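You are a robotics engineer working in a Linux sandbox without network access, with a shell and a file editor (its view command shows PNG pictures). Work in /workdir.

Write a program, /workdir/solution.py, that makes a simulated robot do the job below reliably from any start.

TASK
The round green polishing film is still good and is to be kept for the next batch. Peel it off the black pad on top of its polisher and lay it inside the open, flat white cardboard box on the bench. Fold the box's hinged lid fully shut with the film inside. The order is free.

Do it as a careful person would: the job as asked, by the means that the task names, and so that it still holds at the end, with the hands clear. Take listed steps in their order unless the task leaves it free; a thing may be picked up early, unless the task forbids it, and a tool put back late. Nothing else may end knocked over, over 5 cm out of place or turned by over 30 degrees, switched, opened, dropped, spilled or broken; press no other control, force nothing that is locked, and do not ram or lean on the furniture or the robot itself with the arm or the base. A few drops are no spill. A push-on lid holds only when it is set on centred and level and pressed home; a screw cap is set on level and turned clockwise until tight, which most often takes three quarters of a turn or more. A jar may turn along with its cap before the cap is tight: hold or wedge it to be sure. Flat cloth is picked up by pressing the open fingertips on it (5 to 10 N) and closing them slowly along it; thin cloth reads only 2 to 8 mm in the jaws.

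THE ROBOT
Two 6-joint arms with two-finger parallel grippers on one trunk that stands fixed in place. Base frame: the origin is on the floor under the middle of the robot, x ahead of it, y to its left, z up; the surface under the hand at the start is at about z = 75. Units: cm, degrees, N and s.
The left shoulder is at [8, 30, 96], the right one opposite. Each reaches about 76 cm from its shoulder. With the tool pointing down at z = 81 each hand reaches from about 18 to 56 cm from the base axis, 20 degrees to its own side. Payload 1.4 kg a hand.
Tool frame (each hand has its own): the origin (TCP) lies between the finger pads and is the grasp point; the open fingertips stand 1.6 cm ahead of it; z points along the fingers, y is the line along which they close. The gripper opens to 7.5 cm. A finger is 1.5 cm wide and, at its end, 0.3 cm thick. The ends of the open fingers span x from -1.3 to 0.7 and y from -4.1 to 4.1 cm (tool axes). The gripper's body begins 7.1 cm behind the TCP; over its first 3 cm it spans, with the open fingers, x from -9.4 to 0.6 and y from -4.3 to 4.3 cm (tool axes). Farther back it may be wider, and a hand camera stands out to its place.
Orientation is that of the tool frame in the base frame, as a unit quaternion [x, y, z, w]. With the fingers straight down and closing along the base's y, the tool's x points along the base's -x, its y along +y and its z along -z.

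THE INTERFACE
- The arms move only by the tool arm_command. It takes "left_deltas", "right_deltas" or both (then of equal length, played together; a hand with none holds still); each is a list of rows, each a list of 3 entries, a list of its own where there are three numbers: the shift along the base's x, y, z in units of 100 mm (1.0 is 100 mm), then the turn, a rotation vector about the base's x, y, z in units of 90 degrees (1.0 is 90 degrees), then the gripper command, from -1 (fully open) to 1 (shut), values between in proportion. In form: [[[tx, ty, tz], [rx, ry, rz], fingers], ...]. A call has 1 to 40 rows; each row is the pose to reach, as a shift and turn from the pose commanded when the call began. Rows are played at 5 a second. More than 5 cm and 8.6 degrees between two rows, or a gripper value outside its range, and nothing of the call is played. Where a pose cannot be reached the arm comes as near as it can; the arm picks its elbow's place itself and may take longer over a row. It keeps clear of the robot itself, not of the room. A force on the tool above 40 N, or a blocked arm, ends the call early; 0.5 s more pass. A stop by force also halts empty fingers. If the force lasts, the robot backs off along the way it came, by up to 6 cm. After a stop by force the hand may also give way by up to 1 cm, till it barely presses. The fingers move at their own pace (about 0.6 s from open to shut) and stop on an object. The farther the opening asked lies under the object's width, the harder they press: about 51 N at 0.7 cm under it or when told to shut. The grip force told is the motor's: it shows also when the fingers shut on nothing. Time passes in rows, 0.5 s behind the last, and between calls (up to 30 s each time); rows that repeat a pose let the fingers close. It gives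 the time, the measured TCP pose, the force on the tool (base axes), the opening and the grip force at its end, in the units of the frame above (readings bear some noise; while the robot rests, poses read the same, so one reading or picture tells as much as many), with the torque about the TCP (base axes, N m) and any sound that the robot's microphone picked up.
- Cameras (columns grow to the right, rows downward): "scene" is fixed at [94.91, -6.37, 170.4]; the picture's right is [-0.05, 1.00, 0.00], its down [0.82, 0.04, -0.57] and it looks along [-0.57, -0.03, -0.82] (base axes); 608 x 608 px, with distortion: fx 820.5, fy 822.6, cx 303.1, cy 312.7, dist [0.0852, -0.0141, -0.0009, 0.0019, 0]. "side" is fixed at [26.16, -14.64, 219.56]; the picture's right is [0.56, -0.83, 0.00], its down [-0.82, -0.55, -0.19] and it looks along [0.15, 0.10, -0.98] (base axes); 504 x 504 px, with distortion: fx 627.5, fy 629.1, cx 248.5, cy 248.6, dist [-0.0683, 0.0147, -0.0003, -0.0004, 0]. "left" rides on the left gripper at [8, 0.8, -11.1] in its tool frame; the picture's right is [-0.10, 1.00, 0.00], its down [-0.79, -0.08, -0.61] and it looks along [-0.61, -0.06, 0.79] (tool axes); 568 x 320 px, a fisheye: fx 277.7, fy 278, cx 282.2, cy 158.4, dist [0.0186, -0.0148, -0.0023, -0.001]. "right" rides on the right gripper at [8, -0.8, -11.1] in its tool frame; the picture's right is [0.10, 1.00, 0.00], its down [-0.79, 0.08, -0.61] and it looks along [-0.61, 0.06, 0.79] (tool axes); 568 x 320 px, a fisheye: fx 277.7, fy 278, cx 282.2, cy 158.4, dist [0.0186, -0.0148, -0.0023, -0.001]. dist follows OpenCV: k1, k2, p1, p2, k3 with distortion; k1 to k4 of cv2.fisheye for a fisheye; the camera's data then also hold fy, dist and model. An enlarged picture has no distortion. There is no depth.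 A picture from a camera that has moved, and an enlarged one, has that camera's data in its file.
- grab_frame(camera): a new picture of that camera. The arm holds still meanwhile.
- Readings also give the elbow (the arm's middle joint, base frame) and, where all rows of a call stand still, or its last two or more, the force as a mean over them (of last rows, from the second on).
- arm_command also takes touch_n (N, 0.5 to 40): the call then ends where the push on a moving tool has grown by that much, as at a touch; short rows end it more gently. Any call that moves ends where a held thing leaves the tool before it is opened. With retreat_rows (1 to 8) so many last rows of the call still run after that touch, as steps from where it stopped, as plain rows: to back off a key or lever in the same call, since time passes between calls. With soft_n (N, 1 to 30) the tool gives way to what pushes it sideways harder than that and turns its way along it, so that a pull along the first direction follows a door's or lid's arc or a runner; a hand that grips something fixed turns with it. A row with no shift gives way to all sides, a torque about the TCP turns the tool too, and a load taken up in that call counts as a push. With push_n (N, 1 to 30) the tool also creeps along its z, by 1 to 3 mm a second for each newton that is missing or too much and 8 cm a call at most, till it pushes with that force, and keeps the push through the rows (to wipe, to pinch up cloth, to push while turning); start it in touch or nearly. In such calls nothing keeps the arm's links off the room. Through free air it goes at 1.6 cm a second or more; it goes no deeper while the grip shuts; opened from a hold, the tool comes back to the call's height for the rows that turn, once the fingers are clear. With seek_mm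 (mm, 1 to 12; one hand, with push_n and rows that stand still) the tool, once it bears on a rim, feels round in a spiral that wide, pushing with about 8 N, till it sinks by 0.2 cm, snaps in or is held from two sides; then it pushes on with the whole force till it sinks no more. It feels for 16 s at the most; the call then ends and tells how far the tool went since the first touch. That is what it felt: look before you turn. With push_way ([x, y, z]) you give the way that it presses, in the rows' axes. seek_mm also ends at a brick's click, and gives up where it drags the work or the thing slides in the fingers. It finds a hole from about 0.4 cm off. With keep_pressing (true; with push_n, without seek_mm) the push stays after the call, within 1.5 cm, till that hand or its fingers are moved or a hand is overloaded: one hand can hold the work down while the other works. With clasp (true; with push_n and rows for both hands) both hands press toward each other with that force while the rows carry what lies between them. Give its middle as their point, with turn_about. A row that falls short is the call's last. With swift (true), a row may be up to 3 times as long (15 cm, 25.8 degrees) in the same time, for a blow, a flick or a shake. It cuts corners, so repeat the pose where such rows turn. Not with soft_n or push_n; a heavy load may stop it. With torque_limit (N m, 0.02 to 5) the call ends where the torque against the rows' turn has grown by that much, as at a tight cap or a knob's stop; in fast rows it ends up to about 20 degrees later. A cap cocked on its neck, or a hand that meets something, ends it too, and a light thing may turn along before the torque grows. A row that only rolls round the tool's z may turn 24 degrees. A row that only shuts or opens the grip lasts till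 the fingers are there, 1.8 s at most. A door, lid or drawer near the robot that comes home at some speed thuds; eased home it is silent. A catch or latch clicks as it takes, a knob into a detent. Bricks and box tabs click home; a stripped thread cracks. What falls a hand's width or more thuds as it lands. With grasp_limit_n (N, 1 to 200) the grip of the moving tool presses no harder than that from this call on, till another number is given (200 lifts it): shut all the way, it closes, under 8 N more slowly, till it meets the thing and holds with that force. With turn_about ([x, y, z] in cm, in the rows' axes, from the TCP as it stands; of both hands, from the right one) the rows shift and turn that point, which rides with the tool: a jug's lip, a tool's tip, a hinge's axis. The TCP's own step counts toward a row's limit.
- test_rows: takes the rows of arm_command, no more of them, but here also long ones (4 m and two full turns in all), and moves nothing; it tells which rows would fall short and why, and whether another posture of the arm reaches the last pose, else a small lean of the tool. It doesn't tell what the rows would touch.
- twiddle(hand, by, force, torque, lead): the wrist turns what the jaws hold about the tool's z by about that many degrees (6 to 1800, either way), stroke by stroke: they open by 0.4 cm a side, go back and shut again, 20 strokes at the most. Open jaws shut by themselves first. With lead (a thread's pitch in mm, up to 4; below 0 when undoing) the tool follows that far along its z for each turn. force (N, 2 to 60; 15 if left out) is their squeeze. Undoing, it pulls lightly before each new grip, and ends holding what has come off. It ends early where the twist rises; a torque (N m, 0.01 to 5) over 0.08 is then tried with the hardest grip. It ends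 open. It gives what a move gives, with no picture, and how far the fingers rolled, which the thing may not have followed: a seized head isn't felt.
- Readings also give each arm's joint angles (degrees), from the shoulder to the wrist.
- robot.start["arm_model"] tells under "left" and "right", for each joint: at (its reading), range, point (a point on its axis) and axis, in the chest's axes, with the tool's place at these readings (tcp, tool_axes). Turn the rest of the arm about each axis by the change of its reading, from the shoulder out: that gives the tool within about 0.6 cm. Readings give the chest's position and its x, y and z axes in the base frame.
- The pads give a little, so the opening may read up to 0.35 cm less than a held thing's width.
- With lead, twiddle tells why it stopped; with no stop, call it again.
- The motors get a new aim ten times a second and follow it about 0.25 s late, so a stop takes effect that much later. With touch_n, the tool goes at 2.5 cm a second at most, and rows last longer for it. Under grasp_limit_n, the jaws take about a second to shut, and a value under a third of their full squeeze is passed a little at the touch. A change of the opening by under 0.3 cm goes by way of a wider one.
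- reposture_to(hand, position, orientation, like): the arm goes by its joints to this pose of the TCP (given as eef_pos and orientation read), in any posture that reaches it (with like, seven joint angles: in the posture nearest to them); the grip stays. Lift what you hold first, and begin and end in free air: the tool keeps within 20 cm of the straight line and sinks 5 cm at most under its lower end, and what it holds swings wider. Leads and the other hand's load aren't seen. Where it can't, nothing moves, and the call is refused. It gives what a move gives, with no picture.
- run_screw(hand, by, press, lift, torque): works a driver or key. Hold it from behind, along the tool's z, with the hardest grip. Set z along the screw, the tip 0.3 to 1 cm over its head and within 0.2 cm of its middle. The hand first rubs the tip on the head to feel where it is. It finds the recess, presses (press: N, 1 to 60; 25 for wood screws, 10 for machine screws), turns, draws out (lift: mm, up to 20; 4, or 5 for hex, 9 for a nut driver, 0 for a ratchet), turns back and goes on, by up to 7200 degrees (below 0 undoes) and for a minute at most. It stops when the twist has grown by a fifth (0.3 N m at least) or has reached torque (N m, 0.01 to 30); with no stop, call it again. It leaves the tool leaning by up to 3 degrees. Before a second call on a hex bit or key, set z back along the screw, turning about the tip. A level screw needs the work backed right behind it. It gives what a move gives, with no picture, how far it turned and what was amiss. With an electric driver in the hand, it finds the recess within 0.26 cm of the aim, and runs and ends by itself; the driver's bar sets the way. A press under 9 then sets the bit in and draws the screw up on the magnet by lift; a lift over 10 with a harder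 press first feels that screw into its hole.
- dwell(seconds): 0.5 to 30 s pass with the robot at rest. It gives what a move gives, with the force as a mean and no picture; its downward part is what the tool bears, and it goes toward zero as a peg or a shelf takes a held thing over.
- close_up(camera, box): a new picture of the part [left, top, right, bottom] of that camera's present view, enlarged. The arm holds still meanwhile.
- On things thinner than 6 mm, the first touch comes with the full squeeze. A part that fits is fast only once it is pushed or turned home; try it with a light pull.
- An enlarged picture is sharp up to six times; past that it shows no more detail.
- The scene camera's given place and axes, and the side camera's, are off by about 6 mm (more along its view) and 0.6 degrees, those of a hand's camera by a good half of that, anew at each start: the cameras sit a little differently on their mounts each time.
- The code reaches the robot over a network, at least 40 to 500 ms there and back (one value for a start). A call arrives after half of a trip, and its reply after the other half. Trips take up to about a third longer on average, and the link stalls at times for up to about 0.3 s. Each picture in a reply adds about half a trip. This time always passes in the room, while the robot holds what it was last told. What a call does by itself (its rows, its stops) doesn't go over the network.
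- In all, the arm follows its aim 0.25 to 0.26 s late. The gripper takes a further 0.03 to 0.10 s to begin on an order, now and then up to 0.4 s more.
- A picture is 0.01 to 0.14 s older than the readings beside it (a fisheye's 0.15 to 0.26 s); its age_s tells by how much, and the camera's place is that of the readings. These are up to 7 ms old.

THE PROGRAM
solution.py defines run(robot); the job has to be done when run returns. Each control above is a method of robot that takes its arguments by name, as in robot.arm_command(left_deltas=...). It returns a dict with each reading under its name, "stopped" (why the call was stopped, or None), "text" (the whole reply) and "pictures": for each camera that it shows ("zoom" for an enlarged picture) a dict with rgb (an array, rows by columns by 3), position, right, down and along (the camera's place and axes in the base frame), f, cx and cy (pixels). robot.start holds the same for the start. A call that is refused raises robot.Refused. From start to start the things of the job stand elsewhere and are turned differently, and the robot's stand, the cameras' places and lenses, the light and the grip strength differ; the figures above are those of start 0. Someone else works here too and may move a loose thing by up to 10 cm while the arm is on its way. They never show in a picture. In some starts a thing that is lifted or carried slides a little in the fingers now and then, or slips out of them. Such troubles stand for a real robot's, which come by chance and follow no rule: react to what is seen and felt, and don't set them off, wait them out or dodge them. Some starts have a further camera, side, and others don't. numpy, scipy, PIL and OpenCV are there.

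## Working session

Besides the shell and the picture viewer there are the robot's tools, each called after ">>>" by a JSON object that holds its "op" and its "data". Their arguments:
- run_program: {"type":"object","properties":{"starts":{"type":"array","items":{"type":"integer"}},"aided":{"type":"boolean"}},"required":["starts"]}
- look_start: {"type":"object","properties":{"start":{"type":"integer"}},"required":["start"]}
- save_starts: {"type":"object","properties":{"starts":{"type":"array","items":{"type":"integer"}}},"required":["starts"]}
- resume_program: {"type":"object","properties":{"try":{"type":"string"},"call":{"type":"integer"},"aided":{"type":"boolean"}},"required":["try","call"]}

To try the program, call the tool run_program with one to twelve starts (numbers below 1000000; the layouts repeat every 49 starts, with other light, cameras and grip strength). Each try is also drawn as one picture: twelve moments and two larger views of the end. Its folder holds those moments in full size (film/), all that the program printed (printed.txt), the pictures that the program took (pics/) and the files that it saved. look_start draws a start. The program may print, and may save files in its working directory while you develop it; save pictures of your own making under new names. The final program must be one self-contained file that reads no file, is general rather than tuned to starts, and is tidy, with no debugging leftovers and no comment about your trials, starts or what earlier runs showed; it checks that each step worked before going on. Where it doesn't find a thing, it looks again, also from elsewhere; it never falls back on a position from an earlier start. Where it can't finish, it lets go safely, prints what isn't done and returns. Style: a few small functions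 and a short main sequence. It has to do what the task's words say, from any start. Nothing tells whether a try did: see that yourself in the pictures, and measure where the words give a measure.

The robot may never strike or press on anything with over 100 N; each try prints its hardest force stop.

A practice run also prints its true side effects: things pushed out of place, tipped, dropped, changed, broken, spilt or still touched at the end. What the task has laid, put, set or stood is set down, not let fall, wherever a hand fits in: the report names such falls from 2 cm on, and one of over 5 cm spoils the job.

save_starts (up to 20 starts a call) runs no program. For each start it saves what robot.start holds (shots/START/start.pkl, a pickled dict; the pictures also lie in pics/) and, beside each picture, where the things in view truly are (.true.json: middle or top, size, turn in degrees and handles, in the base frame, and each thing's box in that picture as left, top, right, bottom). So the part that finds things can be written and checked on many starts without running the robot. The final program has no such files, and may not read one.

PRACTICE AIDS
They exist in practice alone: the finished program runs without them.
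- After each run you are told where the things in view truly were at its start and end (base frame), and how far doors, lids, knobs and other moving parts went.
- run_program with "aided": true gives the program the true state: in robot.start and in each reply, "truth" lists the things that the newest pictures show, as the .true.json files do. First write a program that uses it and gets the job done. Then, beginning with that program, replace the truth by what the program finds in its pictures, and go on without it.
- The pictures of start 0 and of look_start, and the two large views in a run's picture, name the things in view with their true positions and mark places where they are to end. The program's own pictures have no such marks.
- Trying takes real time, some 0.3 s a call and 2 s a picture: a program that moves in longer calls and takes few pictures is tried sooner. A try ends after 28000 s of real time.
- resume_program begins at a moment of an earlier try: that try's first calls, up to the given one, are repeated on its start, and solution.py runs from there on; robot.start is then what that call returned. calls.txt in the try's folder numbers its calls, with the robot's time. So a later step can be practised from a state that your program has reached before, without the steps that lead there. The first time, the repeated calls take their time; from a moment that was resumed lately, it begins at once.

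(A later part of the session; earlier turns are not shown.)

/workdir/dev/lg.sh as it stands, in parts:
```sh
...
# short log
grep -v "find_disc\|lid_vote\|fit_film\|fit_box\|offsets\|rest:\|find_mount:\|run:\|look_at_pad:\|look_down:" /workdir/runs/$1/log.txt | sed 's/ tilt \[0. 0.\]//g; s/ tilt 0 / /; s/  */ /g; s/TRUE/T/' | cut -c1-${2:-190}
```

```bash
cd /workdir/runs; for s in 4018 4026; do echo == $s; grep -E "slide_film|sight_film|choose|offsets|cling|calibrate" 065_start$s/log.txt | sed 's/ box .*//' | cut -c1-170 | head -40; done
```

```text
== 4018
   offsets [-0.   1.1 -1.1 -1.9 -0.3  0.4]
   #20 sight_film -> <[ 73.29  -7.74 100.9 ] yaw -0.2 tilt [2.5 0.1]> TRUE film [71.8, -6.9, 101.9] top 101.9
   offsets [ 1.5  2.7  1.5 -4.9  1.4  0.2]
   #21 calibrate -> <[ 73.09  -7.11 102.23] yaw -1.3 tilt [0. 0.]> TRUE film [71.8, -6.9, 101.9] top 101.9
   #24 sight_film -> <[ 73.07  -6.96 102.33] yaw 0.5 tilt [0.3 0.1]> TRUE film [71.8, -6.9, 101.9] top 101.9
   choose pen 0.78 reach 3.1 clear 3.4 heading -1 tilt 72 q [ 30.  59.  48. 122.  29.  11.]
#25 slide_film:692 r t 54.2 cmd [ 61.47  -6.8  111.39] lag [-0.19 -0.15  0.18] dR [-0.2  0.1  0.3] w 0.0 F [-9.6 -6.6 -6.2] cl 7.3 el 47
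#26 slide_film:693 r t 57.2 cmd [ 68.47  -6.96 104.89] lag [-0.29  0.    0.25] dR [-0.3  0.2 -0.2] w 0.0 F [-2.7 -0.7  1.1] cl 3.4 el 35
#27 slide_film:694 r t 58.9 cmd [ 68.47  -6.96 103.69] lag [-0.19  0.11  0.83] dR [ 0.2 -0.3 -0.2] w 0.0 F [ 0.2 -0.3  1.9] cl 3.4 el 35
#28 slide_film:695+ r t 60.1 cmd [ 68.47  -6.96 103.23] lag [-0.11  0.13  1.18] dR [ 0.6 -1.1 -0.2] w 0.0 F [9.1 4.4 4.3] cl 3.3 el 39
#29 slide_film:696+ r t 63.2 cmd [ 65.61  -7.12 103.23] lag [ 0.73 -0.04  0.94] dR [ 1.  -2.  -0.1] w 0.0 F [6.6 2.3 2.5] cl 3.4 el 40
#30 slide_film:696+ r t 64.8 cmd [ 64.77  -6.94 103.23] lag [ 0.76 -0.17  0.92] dR [ 1.  -2.  -0.3] w 0.0 F [6.4 1.4 0.6] cl 4.3 el 53
#31 slide_film:697 r t 67.3 cmd [ 65.51  -6.98 107.39] lag [-0.07 -0.18 -0.29] dR [-0.1  0.1 -0.2] w 0.0 F [-5.4 -4.1 -3.3] cl 4.2 el 42
   cling score 0.022 TRUE film [69.7, -7.5, 101.9] top 101.9
   #32 film_clings -> False 
#33 slide_film:699 r t 69.5 cmd [ 61.47  -6.8  111.39] lag [ 0.4   0.05 -0.17] dR [ 0.3 -0.2  0.4] w 0.0 F [6.8 2.6 1.4] cl 5.4 el 43
   #36 sight_film -> <[ 70.97  -7.47 102.37] yaw 0.1 tilt [0.2 0.1]> TRUE film [69.7, -7.5, 101.9] top 101.9
   choose pen 0.42 reach 3.8 clear 3.5 heading -1 tilt 72 q [ 30.  61.  51. 121.  30.  11.]
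#37 slide_film:692 r t 79.3 cmd [ 60.69  -6.92 111.39] lag [-0.27 -0.2   0.12] dR [-0.1  0.3  0.2] w 0.0 F [-8.3 -5.8 -4.8] cl 7.5 el 50
#38 slide_film:693 r t 82.3 cmd [ 67.69  -7.08 104.89] lag [-0.41  0.05  0.18] dR [-0.3  0.2 -0.3] w 0.0 F [-4.2 -1.5 -0.9] cl 3.6 el 39
#39 slide_film:694 r t 83.8 cmd [ 67.69  -7.08 103.69] lag [-0.23  0.13  0.98] dR [ 0.3 -0.8 -0.2] w 0.0 F [-0.8  1.7  2.2] cl 3.5 el 40
#40 slide_film:695+ r t 84.9 cmd [ 67.69  -7.08 103.37] lag [-0.23  0.12  0.95] dR [ 0.2 -0.7 -0.3] w 0.0 F [-0.5  0.5  1.5] cl 3.5 el 43
#41 slide_film:695+ r t 86.1 cmd [ 67.69  -7.08 103.02] lag [-0.17  0.13  1.27] dR [ 0.3 -1.  -0.3] w 0.0 F [0.6 0.6 2.8] cl 3.5 el 43
#42 slide_film:696+ r t 88.6 cmd [ 65.71  -6.82 103.02] lag [ 0.72 -0.08  1.11] dR [ 0.8 -2.4 -0.3] w 0.0 F [7.7 3.6 1.6] cl 3.5 el 45
#43 slide_film:696+ r t 90.1 cmd [ 64.82  -6.61 103.02] lag [ 0.78 -0.24  1.08] dR [ 0.8 -2.3 -0.5] w 0.0 F [6.2 1.8 2.6] cl 3.9 el 53
#44 slide_film:696+ r t 91.0 cmd [ 64.76  -6.45 103.02] lag [ 0.73 -0.34  1.06] dR [ 0.8 -2.3 -0.7] w 0.0 F [6.1 1.2 2.1] cl 3.8 el 55
#45 slide_film:697 r t 93.5 cmd [ 65.54  -6.69 107.39] lag [-0.06 -0.11  0.09] dR [-0.1 -0.3 -0.3] w 0.0 F [-6.3 -2.6 -3.2] cl 3.8 el 42
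   cling score 0.017 TRUE film [68.5, -7.6, 101.9] top 101.9
   #46 film_clings -> False 
#47 slide_film:699 r t 96.0 cmd [ 60.69  -6.92 111.39] lag [ 0.46  0.09 -0.21] dR [ 0.1 -0.1  0.2] w 0.0 F [4.4 1.5 1.6] cl 5.2 el 43
   #50 sight_film -> <[ 69.74  -7.55 102.39] yaw -0.0 tilt [0.1 0.1]> TRUE film [68.5, -7.6, 101.9] top 101.9
   #50 slide_film -> <[ 69.74  -7.55 102.39] yaw -0.0 tilt [0.1 0.1]> TRUE film [68.5, -7.6, 101.9] top 101.9
   choose pen 0.00 reach 8.7 clear 2.3 heading 7 tilt 72 q [ 35.  76.  79. 108.  26. -81.]
   #54 sight_film -> <[ 69.87  -7.33 102.37] yaw 0.1 tilt [ 0.1 -0.3]> TRUE film [68.5, -7.6, 101.9] top 101.9
== 4026
   offsets [-0.   0.4 -0.5 -1.2  0.2 -0. ]
   #20 sight_film -> <[ 72.55  -6.69 100.83] yaw 0.4 tilt [2.  0.1]> TRUE film [71.8, -6.9, 101.9] top 101.9
   offsets [ 1.   2.4  1.9 -3.2  1.7 -0.1]
   #21 calibrate -> <[ 72.19  -6.63 102.05] yaw -1.0 tilt [0. 0.]> TRUE film [71.8, -6.9, 101.9] top 101.9
   #24 sight_film -> <[ 72.15  -6.67 102.18] yaw -0.3 tilt [ 0.3 -0. ]> TRUE film [71.8, -6.9, 101.9] top 101.9
   choose pen 0.78 reach 3.8 clear 3.4 heading -1 tilt 72 q [ 31.  61.  51. 120.  30.  11.]
#25 slide_film:692 r t 52.2 cmd [ 60.55  -6.43 111.21] lag [-0.23 -0.1   0.11] dR [-0.2  0.2  0.5] w 0.0 F [-10.1  -5.7  -6. ] cl 7.3 el 49
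#26 slide_film:693 r t 55.1 cmd [ 67.55  -6.56 104.71] lag [-0.41 -0.04  0.27] dR [-0.   0.2 -0.1] w 0.0 F [-5.7 -1.1 -0.4] cl 3.4 el 39
#27 slide_film:694 r t 56.5 cmd [ 67.55  -6.56 103.51] lag [-0.25  0.05  0.9 ] dR [ 0.4 -0.5 -0.1] w 0.0 F [0.5 1.5 2.2] cl 3.4 el 40
#28 slide_film:695+ r t 57.6 cmd [ 67.55  -6.56 103.11] lag [-0.2   0.07  0.97] dR [ 0.5 -0.6 -0.2] w 0.0 F [0.9 0.7 2.5] cl 3.4 el 42
#29 slide_film:695+ r t 58.6 cmd [ 67.55  -6.56 102.78] lag [-0.11  0.11  1.29] dR [ 0.7 -1.2 -0.1] w 0.0 F [1.5 0.9 2.4] cl 3.3 el 43
#30 slide_film:696+ r t 61.7 cmd [ 64.71  -6.58 102.78] lag [ 0.69 -0.03  1.19] dR [ 1.1 -2.3 -0.1] w 0.0 F [7.6 2.3 1.7] cl 3.4 el 45
#31 slide_film:696+ r t 63.2 cmd [ 63.91  -6.45 102.78] lag [ 0.81 -0.11  1.15] dR [ 0.8 -2.3 -0.2] w 0.0 F [5.8 2.4 1.2] cl 4.2 el 56
#32 slide_film:697 r t 65.7 cmd [ 64.6   -6.48 107.21] lag [-0.13 -0.15  0.46] dR [-0.1 -0.6 -0.1] w 0.0 F [-6.5 -4.2 -1.8] cl 4.2 el 45
   cling score 0.023 TRUE film [69.8, -7.2, 101.9] top 101.9
   #33 film_clings -> False 
#34 slide_film:699 r t 67.7 cmd [ 60.55  -6.43 111.21] lag [ 0.4   0.01 -0.54] dR [-0.3  0.3  0.4] w 0.0 F [4.7 2.  0.8] cl 5.4 el 46
   #37 sight_film -> <[ 70.13  -6.98 102.28] yaw -0.8 tilt [0.2 0.1]> TRUE film [69.8, -7.2, 101.9] top 101.9
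   choose pen 0.26 reach 3.6 clear 3.5 heading -1 tilt 72 q [ 30.  60.  51. 120.  30.  11.]
#38 slide_film:692 r t 77.2 cmd [ 60.84  -6.67 111.21] lag [-0.31 -0.12  0.05] dR [-0.4  0.3  0.6] w 0.0 F [-3.6 -2.  -1.1] cl 7.1 el 49
#39 slide_film:693 r t 80.1 cmd [ 67.84  -6.8  104.71] lag [-0.62 -0.05  0.09] dR [-0.2  0.4 -0.1] w 0.0 F [-9.4 -3.5 -2.9] cl 3.6 el 38
#40 slide_film:694 r t 81.8 cmd [ 67.84  -6.8  103.51] lag [-0.27  0.03  0.86] dR [ 0.4 -0.6 -0.1] w 0.0 F [1.  1.6 2.3] cl 3.6 el 39
#41 slide_film:695+ r t 82.8 cmd [ 67.84  -6.8  103.07] lag [-0.17  0.11  1.03] dR [ 0.6 -1.  -0.1] w 0.0 F [1.6 2.1 2.3] cl 3.4 el 42
#42 slide_film:695+ r t 83.7 cmd [ 67.84  -6.8  102.79] lag [-0.06  0.13  1.27] dR [ 0.7 -1.2 -0.1] w 0.0 F [1.6 2.4 1.5] cl 3.3 el 43
#43 slide_film:696+ r t 86.5 cmd [ 65.25  -6.49 102.79] lag [ 0.87 -0.14  1.2 ] dR [ 1.1 -2.6 -0.1] w 0.0 F [6.6 1.8 2.6] cl 3.4 el 44
#44 slide_film:696+ r t 87.9 cmd [ 64.32  -6.22 102.79] lag [ 0.77 -0.31  1.15] dR [ 0.7 -2.3 -0.4] w 0.0 F [6.4 1.7 2.1] cl 3.8 el 54
#45 slide_film:696+ r t 88.8 cmd [ 64.42  -6.05 102.79] lag [ 0.64 -0.43  1.12] dR [ 0.7 -2.3 -0.6] w 0.0 F [-2.9 -2.5 -0.2] cl 3.8 el 55
#46 slide_film:697 r t 91.2 cmd [ 65.19  -6.36 107.21] lag [-0.15 -0.18  0.45] dR [-0.1 -0.6 -0.3] w 0.0 F [-1.1 -1.5 -2.5] cl 3.8 el 43
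   cling score 0.018 TRUE film [67.5, -7.3, 101.9] top 101.9
   #47 film_clings -> False 
#48 slide_film:699 r t 93.3 cmd [ 60.84  -6.67 111.21] lag [ 0.41  0.11 -0.39] dR [-0.2  0.1  0.4] w 0.0 F [5.2 2.7 2. ] cl 5.0 el 44
   #51 sight_film -> <[ 67.77  -6.91 102.18] yaw 0.2 tilt [-0.6 -0.2]> TRUE film [67.5, -7.3, 101.9] top 101.9
   #51 slide_film -> <[ 67.77  -6.91 102.18] yaw 0.2 tilt [-0.6 -0.2]> TRUE film [67.5, -7.3, 101.9] top 101.9
   choose pen 0.00 reach 8.9 clear 2.2 heading 4 tilt 72 q [ 39.  76.  78. 110.  34. -78.]
   #55 sight_film -> <[ 68.3   -7.25 102.25] yaw 0.5 tilt [-0.6  0.1]> TRUE film [67.5, -7.3, 101.9] top 101.9
```

```bash
cd /workdir && cp dev/solution_v7_clean.py solution.py && wc -l solution.py && ls dev dev/p && cat dev/p/build.sh
```

```text
926 solution.py
dev:
core.py
e1.py
e2.py
e3.py
e4.py
e5.py
e6.py
e7.py
e_steps_v1.py
e_steps_v2.py
kin.py
layouts.pkl
lg.sh
lib.py
m.png
m1.png
m2.png
mont.py
montage.py
p
p_v3
p_v4
p_v5
p_v7
plan.py
snag_m.png
solution_v7_clean.py
sum.py
summary.py
t1.py
t10.py
t11.py
t12.py
t2.py
t3.py
t4.py
t5.py
t6.py
t7.py
t8.py
t9.py
v.png
v2024.png
vis.py

dev/p:
a_head.py
b_see.py
build.sh
c_plan.py
d_arm.py
e_steps.py
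m_f2.py
m_new.py
m_old.py
res.sh
t_box.py
t_box2.py
t_cal.py
t_false.py
t_fold.py
t_fold2.py
t_fold3.py
t_fold4.py
t_glare.py
t_glare2.py
t_inbox.py
t_lid.py
t_look.py
t_off.py
t_pad.py
t_peel.py
t_peel2.py
t_place.py
t_plan.py
t_plan2.py
t_plate.py
t_prof.py
t_rest.py
t_ring.py
t_scene.py
t_scene2.py
t_shut.py
t_sight.py
t_sight2.py
t_sim.py
t_snag.py
t_snag2.py
t_snag3.py
t_stroke.py
t_strokes_all.py
t_tip.py
t_tip2.py
t_tip3.py
t_tray.py
t_tray2.py
t_tray3.py
t_tray4.py
t_wd.py
t_x.py
x_cling.py
x_data.py
x_f2.py
x_f3.py
x_fold.py
x_free.py
x_free2.py
x_lay.py
x_many.py
x_many2.py
x_moved.py
x_nudge.py
x_osc.py
x_put.py
x_rem.py
x_stop.py
x_stroke.py
z_dbg.py
z_opt.py
z_res.py
#!/bin/bash
cd /workdir/dev/p; cat a_head.py b_see.py c_plan.py d_arm.py e_steps.py $@ > /workdir/solution.py; python3 -c "exec(open('/workdir/solution.py').read())" && wc -l /workdir/solution.py
```

```bash
cd /workdir && cat solution.py | sed -n 1,470p
```

```text
"""Take the green film off its polisher, lay it in its box and fold the lid shut.

The film lies flush on its pad, so a fingertip first slides its edge out over
the rim. The jaws pinch that edge, lift the film off and roll it down into the
box. A fingertip then swings the lid shut. Units are cm and degrees.
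"""
from contextlib import suppress
from itertools import product

import cv2
import numpy as np
from scipy import ndimage
from scipy.optimize import least_squares
from scipy.spatial.transform import Rotation as Rot

UP = np.array([0.0, 0.0, 1.0])
BENCH_Z = 75.0
FILM_R, PAD_HIGH = 6.35, 26.9             # the film's radius; the polisher's height up to its pad
PAD_R, TRAY_R = 6.75, 9.0
OVERHANG = 4.7                           # how far off the pad's middle the film is drawn
PLATE = np.array([-0.7, -0.3, -3.4])     # middle of the polisher's top plate from its pad
PLATE_HALF, POST_OFF = 11.9, 9.4
RIM_HALF, RIM_HIGH, FLOOR = 6.9, 1.4, 0.4
SLACK = 0.5                              # how far off its middle the box holds the film flat
HINGE = np.array([7.0, 0.0, 1.5])        # box frame: on the bench, x toward the hinge
LID_HALF, LID_OPEN = 7.05, 125.0
TIP = np.array([0.0, 0.0, 1.6])          # fingertips in the tool frame
FINGER = np.array([[0.85, 2.27, -6.2], [0.84, 2.25, -5.45],      # a shut finger's outline
                   [0.79, 0.65, -1.45], [0.75, 0.2, 1.3]])       # as the hand's camera sees it
FINGER_END = np.array([[-1.3, 0, 1.6], [0.7, 0, 1.6], [-2.2, 0, 0], [0.7, 0, 0]])
WRIST = np.array([4.42, 0.0, 16.6])      # TCP from the wrist's centre, tool axes
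UPPER_ARM, FOREARM, WRIST_LINK = 26.4, 25.22, 7.41
JAWS_AJAR = 2.2
MOST_ROOM = 3.5                          # more room round the hand is of no use


class GiveUp(Exception):
    """A step could not be done."""


def turn(axes, angles):
    return Rot.from_euler(axes, angles, degrees=True)


def way(azimuth):
    return np.array([np.cos(np.radians(azimuth)), np.sin(np.radians(azimuth)), 0.0])


def bearing(vector):
    return np.degrees(np.arctan2(vector[1], vector[0]))


def tool(heading, tilt, roll):
    """Fingers down, then tilted toward a heading and rolled about their own axis."""
    return turn('ZYZ', [heading, 180 - tilt, roll])


class Frame:
    """A place and an orientation."""

    def __init__(self, p, R):
        self.p, self.R = np.array(p, float), R

    def out(self, points):
        return self.p + self.R.apply(points)

    def into(self, points):
        return self.R.inv().apply(points - self.p)

    def carry(self, other):
        return Frame(self.out(other.p), self.R * other.R)

    def inverse(self):
        return Frame(self.into(np.zeros(3)), self.R.inv())

    def shifted(self, shift):
        return Frame(self.p + shift, self.R)

    @property
    def yaw(self):
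        return bearing(self.R.apply([1, 0, 0]))


def level(p, yaw=0.0):
    return Frame(p, turn('z', yaw))


# ---------------------------------------------------------------- seeing

class View:
    """A picture that can be sampled at points of the room; what is not seen reads NaN."""

    def __init__(self, picture, hand_error=None):
        self.picture, self.eye = picture, np.array(picture['position'], float)
        self.axes = np.array([picture['right'], picture['down'], picture['along']])
        self.focal = np.array([picture['f'], picture.get('fy', picture['f'])])
        self.centre = np.array([picture['cx'], picture['cy']])
        rgb = picture['rgb'].astype(np.float32)
        if hand_error:
            self.eye, self.axes = hand_error.out(self.eye), hand_error.R.apply(self.axes)
            rows, columns = np.indices(rgb.shape[:2])
            shut_fingers = (rows - self.centre[1] + 0.13 * self.focal[1]
                            > 1.34 * np.abs(columns - self.centre[0]))
            rgb[shut_fingers] = np.nan
        self.grey, self.blue = rgb.mean(axis=2), rgb[..., 2]
        self.green = rgb[..., 1] - (rgb[..., 0] + rgb[..., 2]) / 2
        self.filmy = self.green + 0.2 * self.grey        # glare turns the green film white

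    def pixels(self, points):
        pic = self.picture
        seen = (points - self.eye) @ self.axes.T
        off = np.hypot(seen[..., 0], seen[..., 1]) + 1e-9
        angle, k = np.minimum(np.arctan2(off, seen[..., 2]), 1.3), pic.get('dist', [0, 0])
        if pic.get('model') == 'fisheye':
            radius = angle * np.polyval([k[3], k[2], k[1], k[0], 1], angle**2)
        else:
            radius = np.tan(angle) * np.polyval([k[1], k[0], 1], np.minimum(np.tan(angle)**2, 1))
        return seen[..., :2] * (radius / off)[..., None] * self.focal + self.centre

    def sample(self, image, points):
        u, v = np.moveaxis(self.pixels(points), -1, 0)
        return ndimage.map_coordinates(image, [v, u], order=1, cval=np.nan)


def grid(frame, half, step):
    """Points of a square in the frame's plane, indexed [x, y]."""
    ticks = np.arange(-half, half + step / 2, step)
    flat = np.array(np.meshgrid(ticks, ticks, [0.0], indexing='ij')).reshape(3, -1).T
    return frame.out(flat).reshape(len(ticks), len(ticks), 3)


def find_disc(view, middle, span, heights):
    """Where a level green disc of the film's size stands out most, and by how much."""
    radii = np.linalg.norm(grid(level([0, 0, 0]), 8, 0.5), axis=2)
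    disc, ring = (radii < FILM_R) * 1.0, ((radii > FILM_R) & (radii < 8)) * 1.0
    found = []
    for z in heights:
        points = grid(level([middle[0], middle[1], z]), span + 8, 0.5)
        filmy = view.sample(view.filmy, points)
        inside, around = (
            cv2.filter2D(np.nan_to_num(filmy), -1, area)
            / np.maximum(cv2.filter2D(np.isfinite(filmy) * 1.0, -1, area), 0.6 * area.sum())
            for area in (disc, ring))
        score, points = (inside - np.maximum(around, 0))[16:-16, 16:-16], points[16:-16, 16:-16]
        best = np.unravel_index(score.argmax(), score.shape)
        found.append((score[best], points[best]))
    return max(found, key=lambda item: item[0])


def find_tray(view, expected):
    """The middle of the black tray under the pad, from its near rim on the lighter plate."""
    spots = grid(level(expected), 7, 0.2)
    normals = np.array([way(bearing(view.eye - expected) + aside) for aside in range(-85, 86, 5)])
    light = np.log(np.where(view.green < 35, view.grey, np.nan) + 10)
    rings = [view.sample(light, spots[:, :, None] + (TRAY_R + off) * normals)
             for off in (-2.2, -0.3, 0.3, 0.8, 1.3)]
    step = np.nan_to_num(np.min(rings[2:], axis=0) - np.fmax(*rings[:2]))
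    score = np.tanh(step / 0.6).mean(axis=2) + 0.08 * (np.linalg.norm(spots - expected, axis=2) < 1)
    return spots[np.unravel_index(score.argmax(), score.shape)]


def find_squares(view, middle, span, half, yaws, slack):
    """Level squares near `middle` whose sides lie on straight edges, the clearest first."""
    step, found = 0.2, []
    side, rim = int(round(half / step)), int(round(half / step)) + 5
    for yaw in yaws:
        points = grid(level(middle, yaw), span + rim * step, step)
        top, score = np.log(view.sample(view.grey, points) + 30), 0
        for axis in (0, 1):
            slope = np.tanh(np.nan_to_num(np.gradient(top, axis=axis)) / 0.03)
            lines = np.abs(ndimage.uniform_filter1d(slope, int(1.8 * side), axis=1 - axis))
            lines = np.sqrt(ndimage.maximum_filter1d(lines, int(2 * slack / step) + 1, axis=axis))
            lines = ndimage.uniform_filter1d(lines, 5, axis=axis)
            score = score + np.roll(lines, side, axis) + np.roll(lines, -side, axis)
        score, points = score[rim:-rim, rim:-rim], points[rim:-rim, rim:-rim]
        best = np.unravel_index(score.argmax(), score.shape)
        found.append((score[best], level(points[best], yaw)))
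    return [frame for _, frame in sorted(found, key=lambda item: -item[0])]


def edge_table(image, pixels, along, ridge):
    """How clearly the image steps down, or shows a thin bright line, across each outline point."""
    across = along[:, ::-1] * [-1, 1] / np.linalg.norm(along, axis=1)[:, None]
    patch = (pixels[:, None, None] + np.arange(-40, 40.1, 0.25)[:, None, None] * across[:, None, None]
             + np.linspace(-1, 1, 5)[:, None] * along[:, None, None])
    profile = ndimage.map_coordinates(image, [patch[..., 1], patch[..., 0]], order=1, cval=np.nan)
    profile = ndimage.gaussian_filter1d(profile.mean(axis=2), 2, axis=1)
    if ridge:
        outer, inner = (np.maximum(profile - np.roll(profile, shift, axis=1), 0) for shift in (-12, 12))
        strength = np.nan_to_num(np.sqrt(inner * (outer + 0.1 * inner)))
    else:
        strength = np.nan_to_num(np.maximum(np.roll(profile, 4, 1) - np.roll(profile, -4, 1), 0))
    strength[:, :12] = strength[:, -12:] = 0
    return across, strength / (strength + 15)


def fit_outline(view, image, frame, points, tangents, doubt, ridge):
    """Shift and turn a frame, by about `doubt` cm, until its outline lies on the image's edges.

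    Also gives how clearly each point of the outline was seen, from 0 to 1.
    """
    random, x = np.random.default_rng(0), np.zeros(6)
    spread, index = np.array([1, 1, 1, 2.5, 2.5, 2.5]) * doubt, np.arange(len(points))

    def placed(x):
        return Frame(frame.p + x[:3], Rot.from_rotvec(x[3:], degrees=True) * frame.R)

    for widest in (1.0, 0.2):
        pixels = view.pixels(placed(x).out(points))
        along = view.pixels(placed(x).out(points + tangents)) - pixels
        across, table = edge_table(image, pixels, along, ridge)
        slopes = np.array([((view.pixels(placed(x + 0.01 * unit).out(points)) - pixels) * across).sum(1)
                           for unit in np.eye(6)]) * 100 * table.any(axis=1)
        crowd = np.zeros((1, 6))
        for blur in np.geomspace(widest * 20, 0.2, 12):
            stiffness = slopes @ slopes.T / (len(points) * blur**2) + np.diag(1 / spread**2)
            trials = random.multivariate_normal(np.zeros(6), np.linalg.inv(stiffness) / 3, 4000)
            crowd = np.vstack([crowd, crowd[random.integers(len(crowd), size=4000)] + trials])
            cells = np.clip(np.rint(4 * crowd @ slopes).astype(int) + 160, 0, 320)
            clear = ndimage.maximum_filter1d(table, 1 + 2 * int(blur), axis=1)[index, cells]
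            order = np.argsort(0.004 * (((x + crowd) / spread)**2).sum(1) - clear.mean(1))
            crowd = crowd[order[:100]]
        x = x + crowd[0]
    return placed(x), clear[order[0]]


def find_film(view, near, span, rises, doubt, clarity=0.3):
    """The film, if its outline is seen within `span` of `near` and about one of `rises` above it."""
    score, disc = find_disc(view, near.p, span, near.p[2] + np.array(rises))
    normals = np.array([way(azimuth) for azimuth in range(0, 360, 6)])
    film, clear = fit_outline(view, view.filmy, Frame(disc, near.R), FILM_R * normals,
                              np.cross(UP, normals) * 0.3, doubt, False)
    return film if score > 15 and clear.mean() > clarity else None


def square(half, high):
    """Points and tangents round a level square."""
    normals = np.repeat([way(azimuth) for azimuth in range(0, 360, 90)], 12, axis=0)
    tangents = np.cross(UP, normals)
    return half * normals + high * UP + np.tile(np.linspace(-6, 6, 12), 4)[:, None] * tangents, tangents / 2


def fit_box(view, frame):
    return fit_outline(view, view.grey, frame, *square(RIM_HALF, RIM_HIGH), 1.5, True)


def fit_shut_lid(view, frame):
    return fit_outline(view, view.blue, frame, *square(LID_HALF, 0), 1.5, False)


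def fit_fingers(views, hand):
    """Where the shut fingers appear in the tool frame; they alone are dark in all the views."""
    corners = np.vstack([FINGER, FINGER[::-1] * [1, -1, 1]])
    points = np.linspace(corners[:-1], corners[1:], 19)[1::2].reshape(-1, 3)
    tangents = np.tile(np.diff(corners, axis=0), (9, 1))
    tangents *= 0.1 / np.linalg.norm(tangents, axis=1)[:, None]
    eye, brightest = hand.into(views[-1].eye), np.max([view.grey for view in views], axis=0)
    frame, clear = fit_outline(views[-1], -brightest, Frame(views[-1].eye, hand.R), points - eye,
                               tangents, 0.3, False)
    return hand.inverse().carry(Frame(frame.out(-eye), frame.R)), clear


def lid_vote(view, box):
    """1 if plain light card stands up at this box's hinge, -1 if not, 0 if that is hidden."""
    lid = lid_frame(box, LID_OPEN)
    grey = view.sample(cv2.GaussianBlur(view.grey, (0, 0), 1.5),
                       grid(Frame(lid.out([5, 0, 0]), lid.R), 4, 0.25))
    rough = np.abs(grey - ndimage.convolve(grey, np.ones((7, 7)) / 49, mode='nearest'))
    card = (rough < 0.9) & (grey > 0.6 * np.nanpercentile(view.grey, 90))
    return np.mean((2.0 * card - 1) * np.isfinite(rough))


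# ---------------------------------------------------------------- planning

def joints(side, pose):
    """Swing, shoulder, elbow, wrist, sway and roll (radians) that put the tool at a pose."""
    wrist = pose.out(-WRIST) - [6, 30 * side, 96]
    swing = np.arctan2(wrist[1], wrist[0])
    pitch, sway, roll = (Rot.from_euler('z', -swing) * pose.R).as_euler('YXZ')
    pitch %= 2 * np.pi
    out = np.hypot(*wrist[:2]) - 2 - WRIST_LINK * np.sin(pitch)
    high = wrist[2] - WRIST_LINK * np.cos(pitch)
    elbow = np.arccos(np.clip((out**2 + high**2 - UPPER_ARM**2 - FOREARM**2)
                              / (2 * UPPER_ARM * FOREARM), -1, 1))
    shoulder = np.arctan2(high, out) + np.angle(UPPER_ARM + FOREARM * np.exp(1j * elbow))
    return np.array([swing, shoulder, elbow, pitch + shoulder - elbow, sway, roll])


def links(side, q):
    """Where the elbow, the forearm's end and the wrist's centre are."""
    ends = np.cumsum([2 + UPPER_ARM * np.exp(1j * q[1]), FOREARM * np.exp(1j * (q[1] - q[2])),
                      WRIST_LINK * 1j * np.exp(-1j * (q[3] - q[1] + q[2]))])
    return [6, 30 * side, 96] + np.outer(ends.real, way(np.degrees(q[0]))) + np.outer(ends.imag, UP)


def tool_pose(side, q):
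    R = Rot.from_euler('z', q[0]) * Rot.from_euler('YXZ', [q[3] - q[1] + q[2], q[4], q[5]])
    return Frame(links(side, q)[2] + R.apply(WRIST), R)


def spare_reach(q):
    """How far the joints are from their limits and the elbow from straight, as a length."""
    elbow, wrist, sway, roll = np.degrees(q[2:])
    angle = min(160 - elbow, 88 - abs(wrist - 103.8), 88 - abs(sway), 118 - abs(roll))
    return min(angle / 4, (elbow - 20) / 6)


def hand_points(opening):
    """Points on the hand's outline in the tool frame, without the fingertips."""
    parts = [((-9.4, 0.6), (-4.3, 4.3), (-9.5, -7.1)), ((-7.3, -1.5), (-2.9, 2.9), (-22, -10)),
             ((7.2, 10.2), (-2.1, 2.1), (-13.4, -10.4)), ((-1.5, 7.2), (-1, 1), (-12.7, -11.5))]
    for z, back, thick in ((-2, 3.3, 1.6), (-4, 4.6, 2.3), (-5.5, 8.3, 2.6)):
        parts.append(((-back, 0.6), (-opening / 2 - thick, opening / 2 + thick), (z, z)))
    return np.array([point for part in parts for point in product(
        *(np.linspace(a, b, int(np.ceil((b - a) / 2.5)) + 1) for a, b in part))])


def obstacles(pad):
    """Blocks (frame, middle, half sizes) round the polisher, what stands by it and the robot's plate."""
    blocks = [((0, 0, -12), (12, 12, 12)), ((0, 0, -16), (14.8, 12, 8.5)),
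              ((0, 0, -18.5), (17.6, 12, 5)), ((0, 0, -15.5), (17.5, 40, 8)),
              ((-20.1, -31.3, -18.5), (6.5, 8, 5)), ((0, 48.9, -3.2), (13, 13, 12)),
              ((0, 0, -24), (80, 80, 1))]
    for x, y in product((-1, 1), repeat=2):
        corner = np.array([x, y, 0])
        blocks += [(corner * POST_OFF + 4.4 * UP, (1.4, 1.4, 4.4)),
                   (corner * (POST_OFF - 1.2) + 4.2 * UP, (1, 1, 0.5)),
                   (corner * (POST_OFF + 2) + 6.2 * UP, (2.6, 2.6, 1.2))]
    return [(level([0, 0, 82]), 0, (15, 45, 3.5))] + [(pad, PLATE + at, half) for at, half in blocks]


def lid_frame(box, angle):
    """Origin on the hinge, x along the lid, z out of its inner face."""
    return Frame(box.out(HINGE), box.R * turn('y', 180 + angle))


def lid_blocks(box):
    """Blocks round the open lid and its tab."""
    lid = lid_frame(box, LID_OPEN)
    return [(lid, (7.1, 0, 0), (7.1, 7, 0.1)), (lid, (14.6, 0, 0), (0.6, 1.5, 0.1))]


def clearance(points, blocks):
    least = np.inf
    for frame, middle, half in blocks:
        over = np.abs(frame.into(points) - middle) - half
        gaps = np.linalg.norm(np.maximum(over, 0), axis=1) + np.minimum(over.max(axis=1), 0)
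        least = min(least, gaps.min())
    return least


def cramp(room):
    return 6 / np.clip(room, 0.1, MOST_ROOM)


def cheapest(arm, options, blocks, opening=0.0):
    """Cost and poses of the (penalty, poses) option that best keeps off joint limits and blocks."""
    hand, least, best = hand_points(opening), 25.0, None
    for penalty, poses in sorted(options, key=lambda option: option[0]):
        if penalty + cramp(MOST_ROOM) >= least:
            break
        postures = [joints(arm.side, pose) for pose in poses]
        room = min(spare_reach(q - arm.offsets) for q in postures)
        if penalty + cramp(room) < least:
            forearms = [np.linspace(*links(arm.side, q)[:2], 8) - 3.5 * UP for q in postures]
            room = min(room, clearance(np.vstack([pose.out(hand) for pose in poses] + forearms), blocks))
            if penalty + cramp(room) < least:
                least, best = penalty + cramp(room), poses
    return least, best


def choose(arm, options, blocks, opening=0.0):
    _, poses = cheapest(arm, options, blocks, opening)
    if poses is None:
        raise GiveUp('there is no room for the hand')
    return poses


# ---------------------------------------------------------------- moving

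class Arm:
    """One arm. Its joints read some degrees off; `offsets` is learnt from what its camera sees."""

    def __init__(self, robot, side):
        self.robot, self.side, self.name = robot, side, 'left' if side > 0 else 'right'
        self.base, self.opening = np.array([6.0, 30 * side, 0]), 7.5
        self.offsets, self.sightings, self.mount = np.zeros(6), [], level([0, 0, 0])
        self.read(robot.start)
        self.sent = self.reading

    def read(self, reply):
        self.reading = Frame(reply[self.name + '_eef_pos'],
                             Rot.from_quat(reply[self.name + '_orientation']))
        self.width = reply[self.name + '_width']

    def corrected(self, pose, sign=1):
        return tool_pose(self.side, joints(self.side, pose) + sign * self.offsets)

    @property
    def pose(self):
        return self.corrected(self.reading)

    @property
    def aim(self):
        return self.corrected(self.sent)

    @property
    def holds(self):
        return self.opening == 0 and self.width > 0.07

    def radial(self, point):
        return bearing(point - self.base)

    def play(self, poses):
        for first in range(0, len(poses), 40):
            part = [self.corrected(pose, -1) for pose in poses[first:first + 40]]
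            rows = [[((pose.p - self.sent.p) / 10).tolist(),
                     ((pose.R * self.sent.R.inv()).as_rotvec(degrees=True) / 90).tolist(),
                     1 - self.opening / 3.75] for pose in part]
            reply = self.robot.arm_command(**{self.name + '_deltas': rows})
            self.read(reply)
            cut_short = reply['stopped'] or 'out of reach' in reply['text']
            self.sent = self.reading if cut_short else part[-1]
            if reply['stopped']:
                raise GiveUp(reply['stopped'])

    def move(self, *goals, step=1.0):
        """Straight lines through the goals, `step` cm a row."""
        poses, start = [], self.aim
        for goal in goals:
            shift, spin = goal.p - start.p, (goal.R * start.R.inv()).as_rotvec()
            count = int(max(np.linalg.norm(shift) / step, np.linalg.norm(spin) / 0.1)) + 1
            poses += [Frame(start.p + t * shift, Rot.from_rotvec(t * spin) * start.R)
                      for t in np.linspace(0, 1, count + 1)[1:]]
            start = goal
        self.play(poses)

    def swing(self, goal):
        """A long move that keeps every joint between its two end values."""
        start, end = joints(self.side, self.aim), joints(self.side, goal)
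        count = int(np.linalg.norm((end - start) / [0.04, 0.04, 0.05, 0.07, 0.07, 0.1])) + 1
        self.play([tool_pose(self.side, start + t * (end - start))
                   for t in np.linspace(0, 1, count + 1)[1:]])

    def settle(self, goal):
        """Lead the aim on until the soft joints bring the hand to the goal; gives the miss."""
        self.move(goal, step=0.5)
        for _ in range(3):
            miss = goal.p - self.pose.p
            if np.linalg.norm(miss) < 0.15 or np.linalg.norm(self.aim.p + miss - goal.p) > 1.5:
                break
            self.move(Frame(self.aim.p + miss, goal.R * self.pose.R.inv() * self.aim.R), step=0.5)
        return np.linalg.norm(goal.p - self.pose.p)

    def press(self, lead):
        """Come down until something holds the hand `lead` cm above its aim."""
        for _ in range(6):
            short = lead - (self.pose.p[2] - self.aim.p[2])
            if short < 0.15:
                return
            self.move(self.aim.shifted(-short * UP), step=0.3)

    def drag(self, goal):
        """Draw a pressed fingertip along, leading the aim on until the hand is over the goal."""
        for _ in range(3):
            miss = (goal - self.pose.p) * [1, 1, 0]
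            if np.linalg.norm(miss) < 0.15:
                return
            self.move(self.aim.shifted(miss), step=0.25)
```

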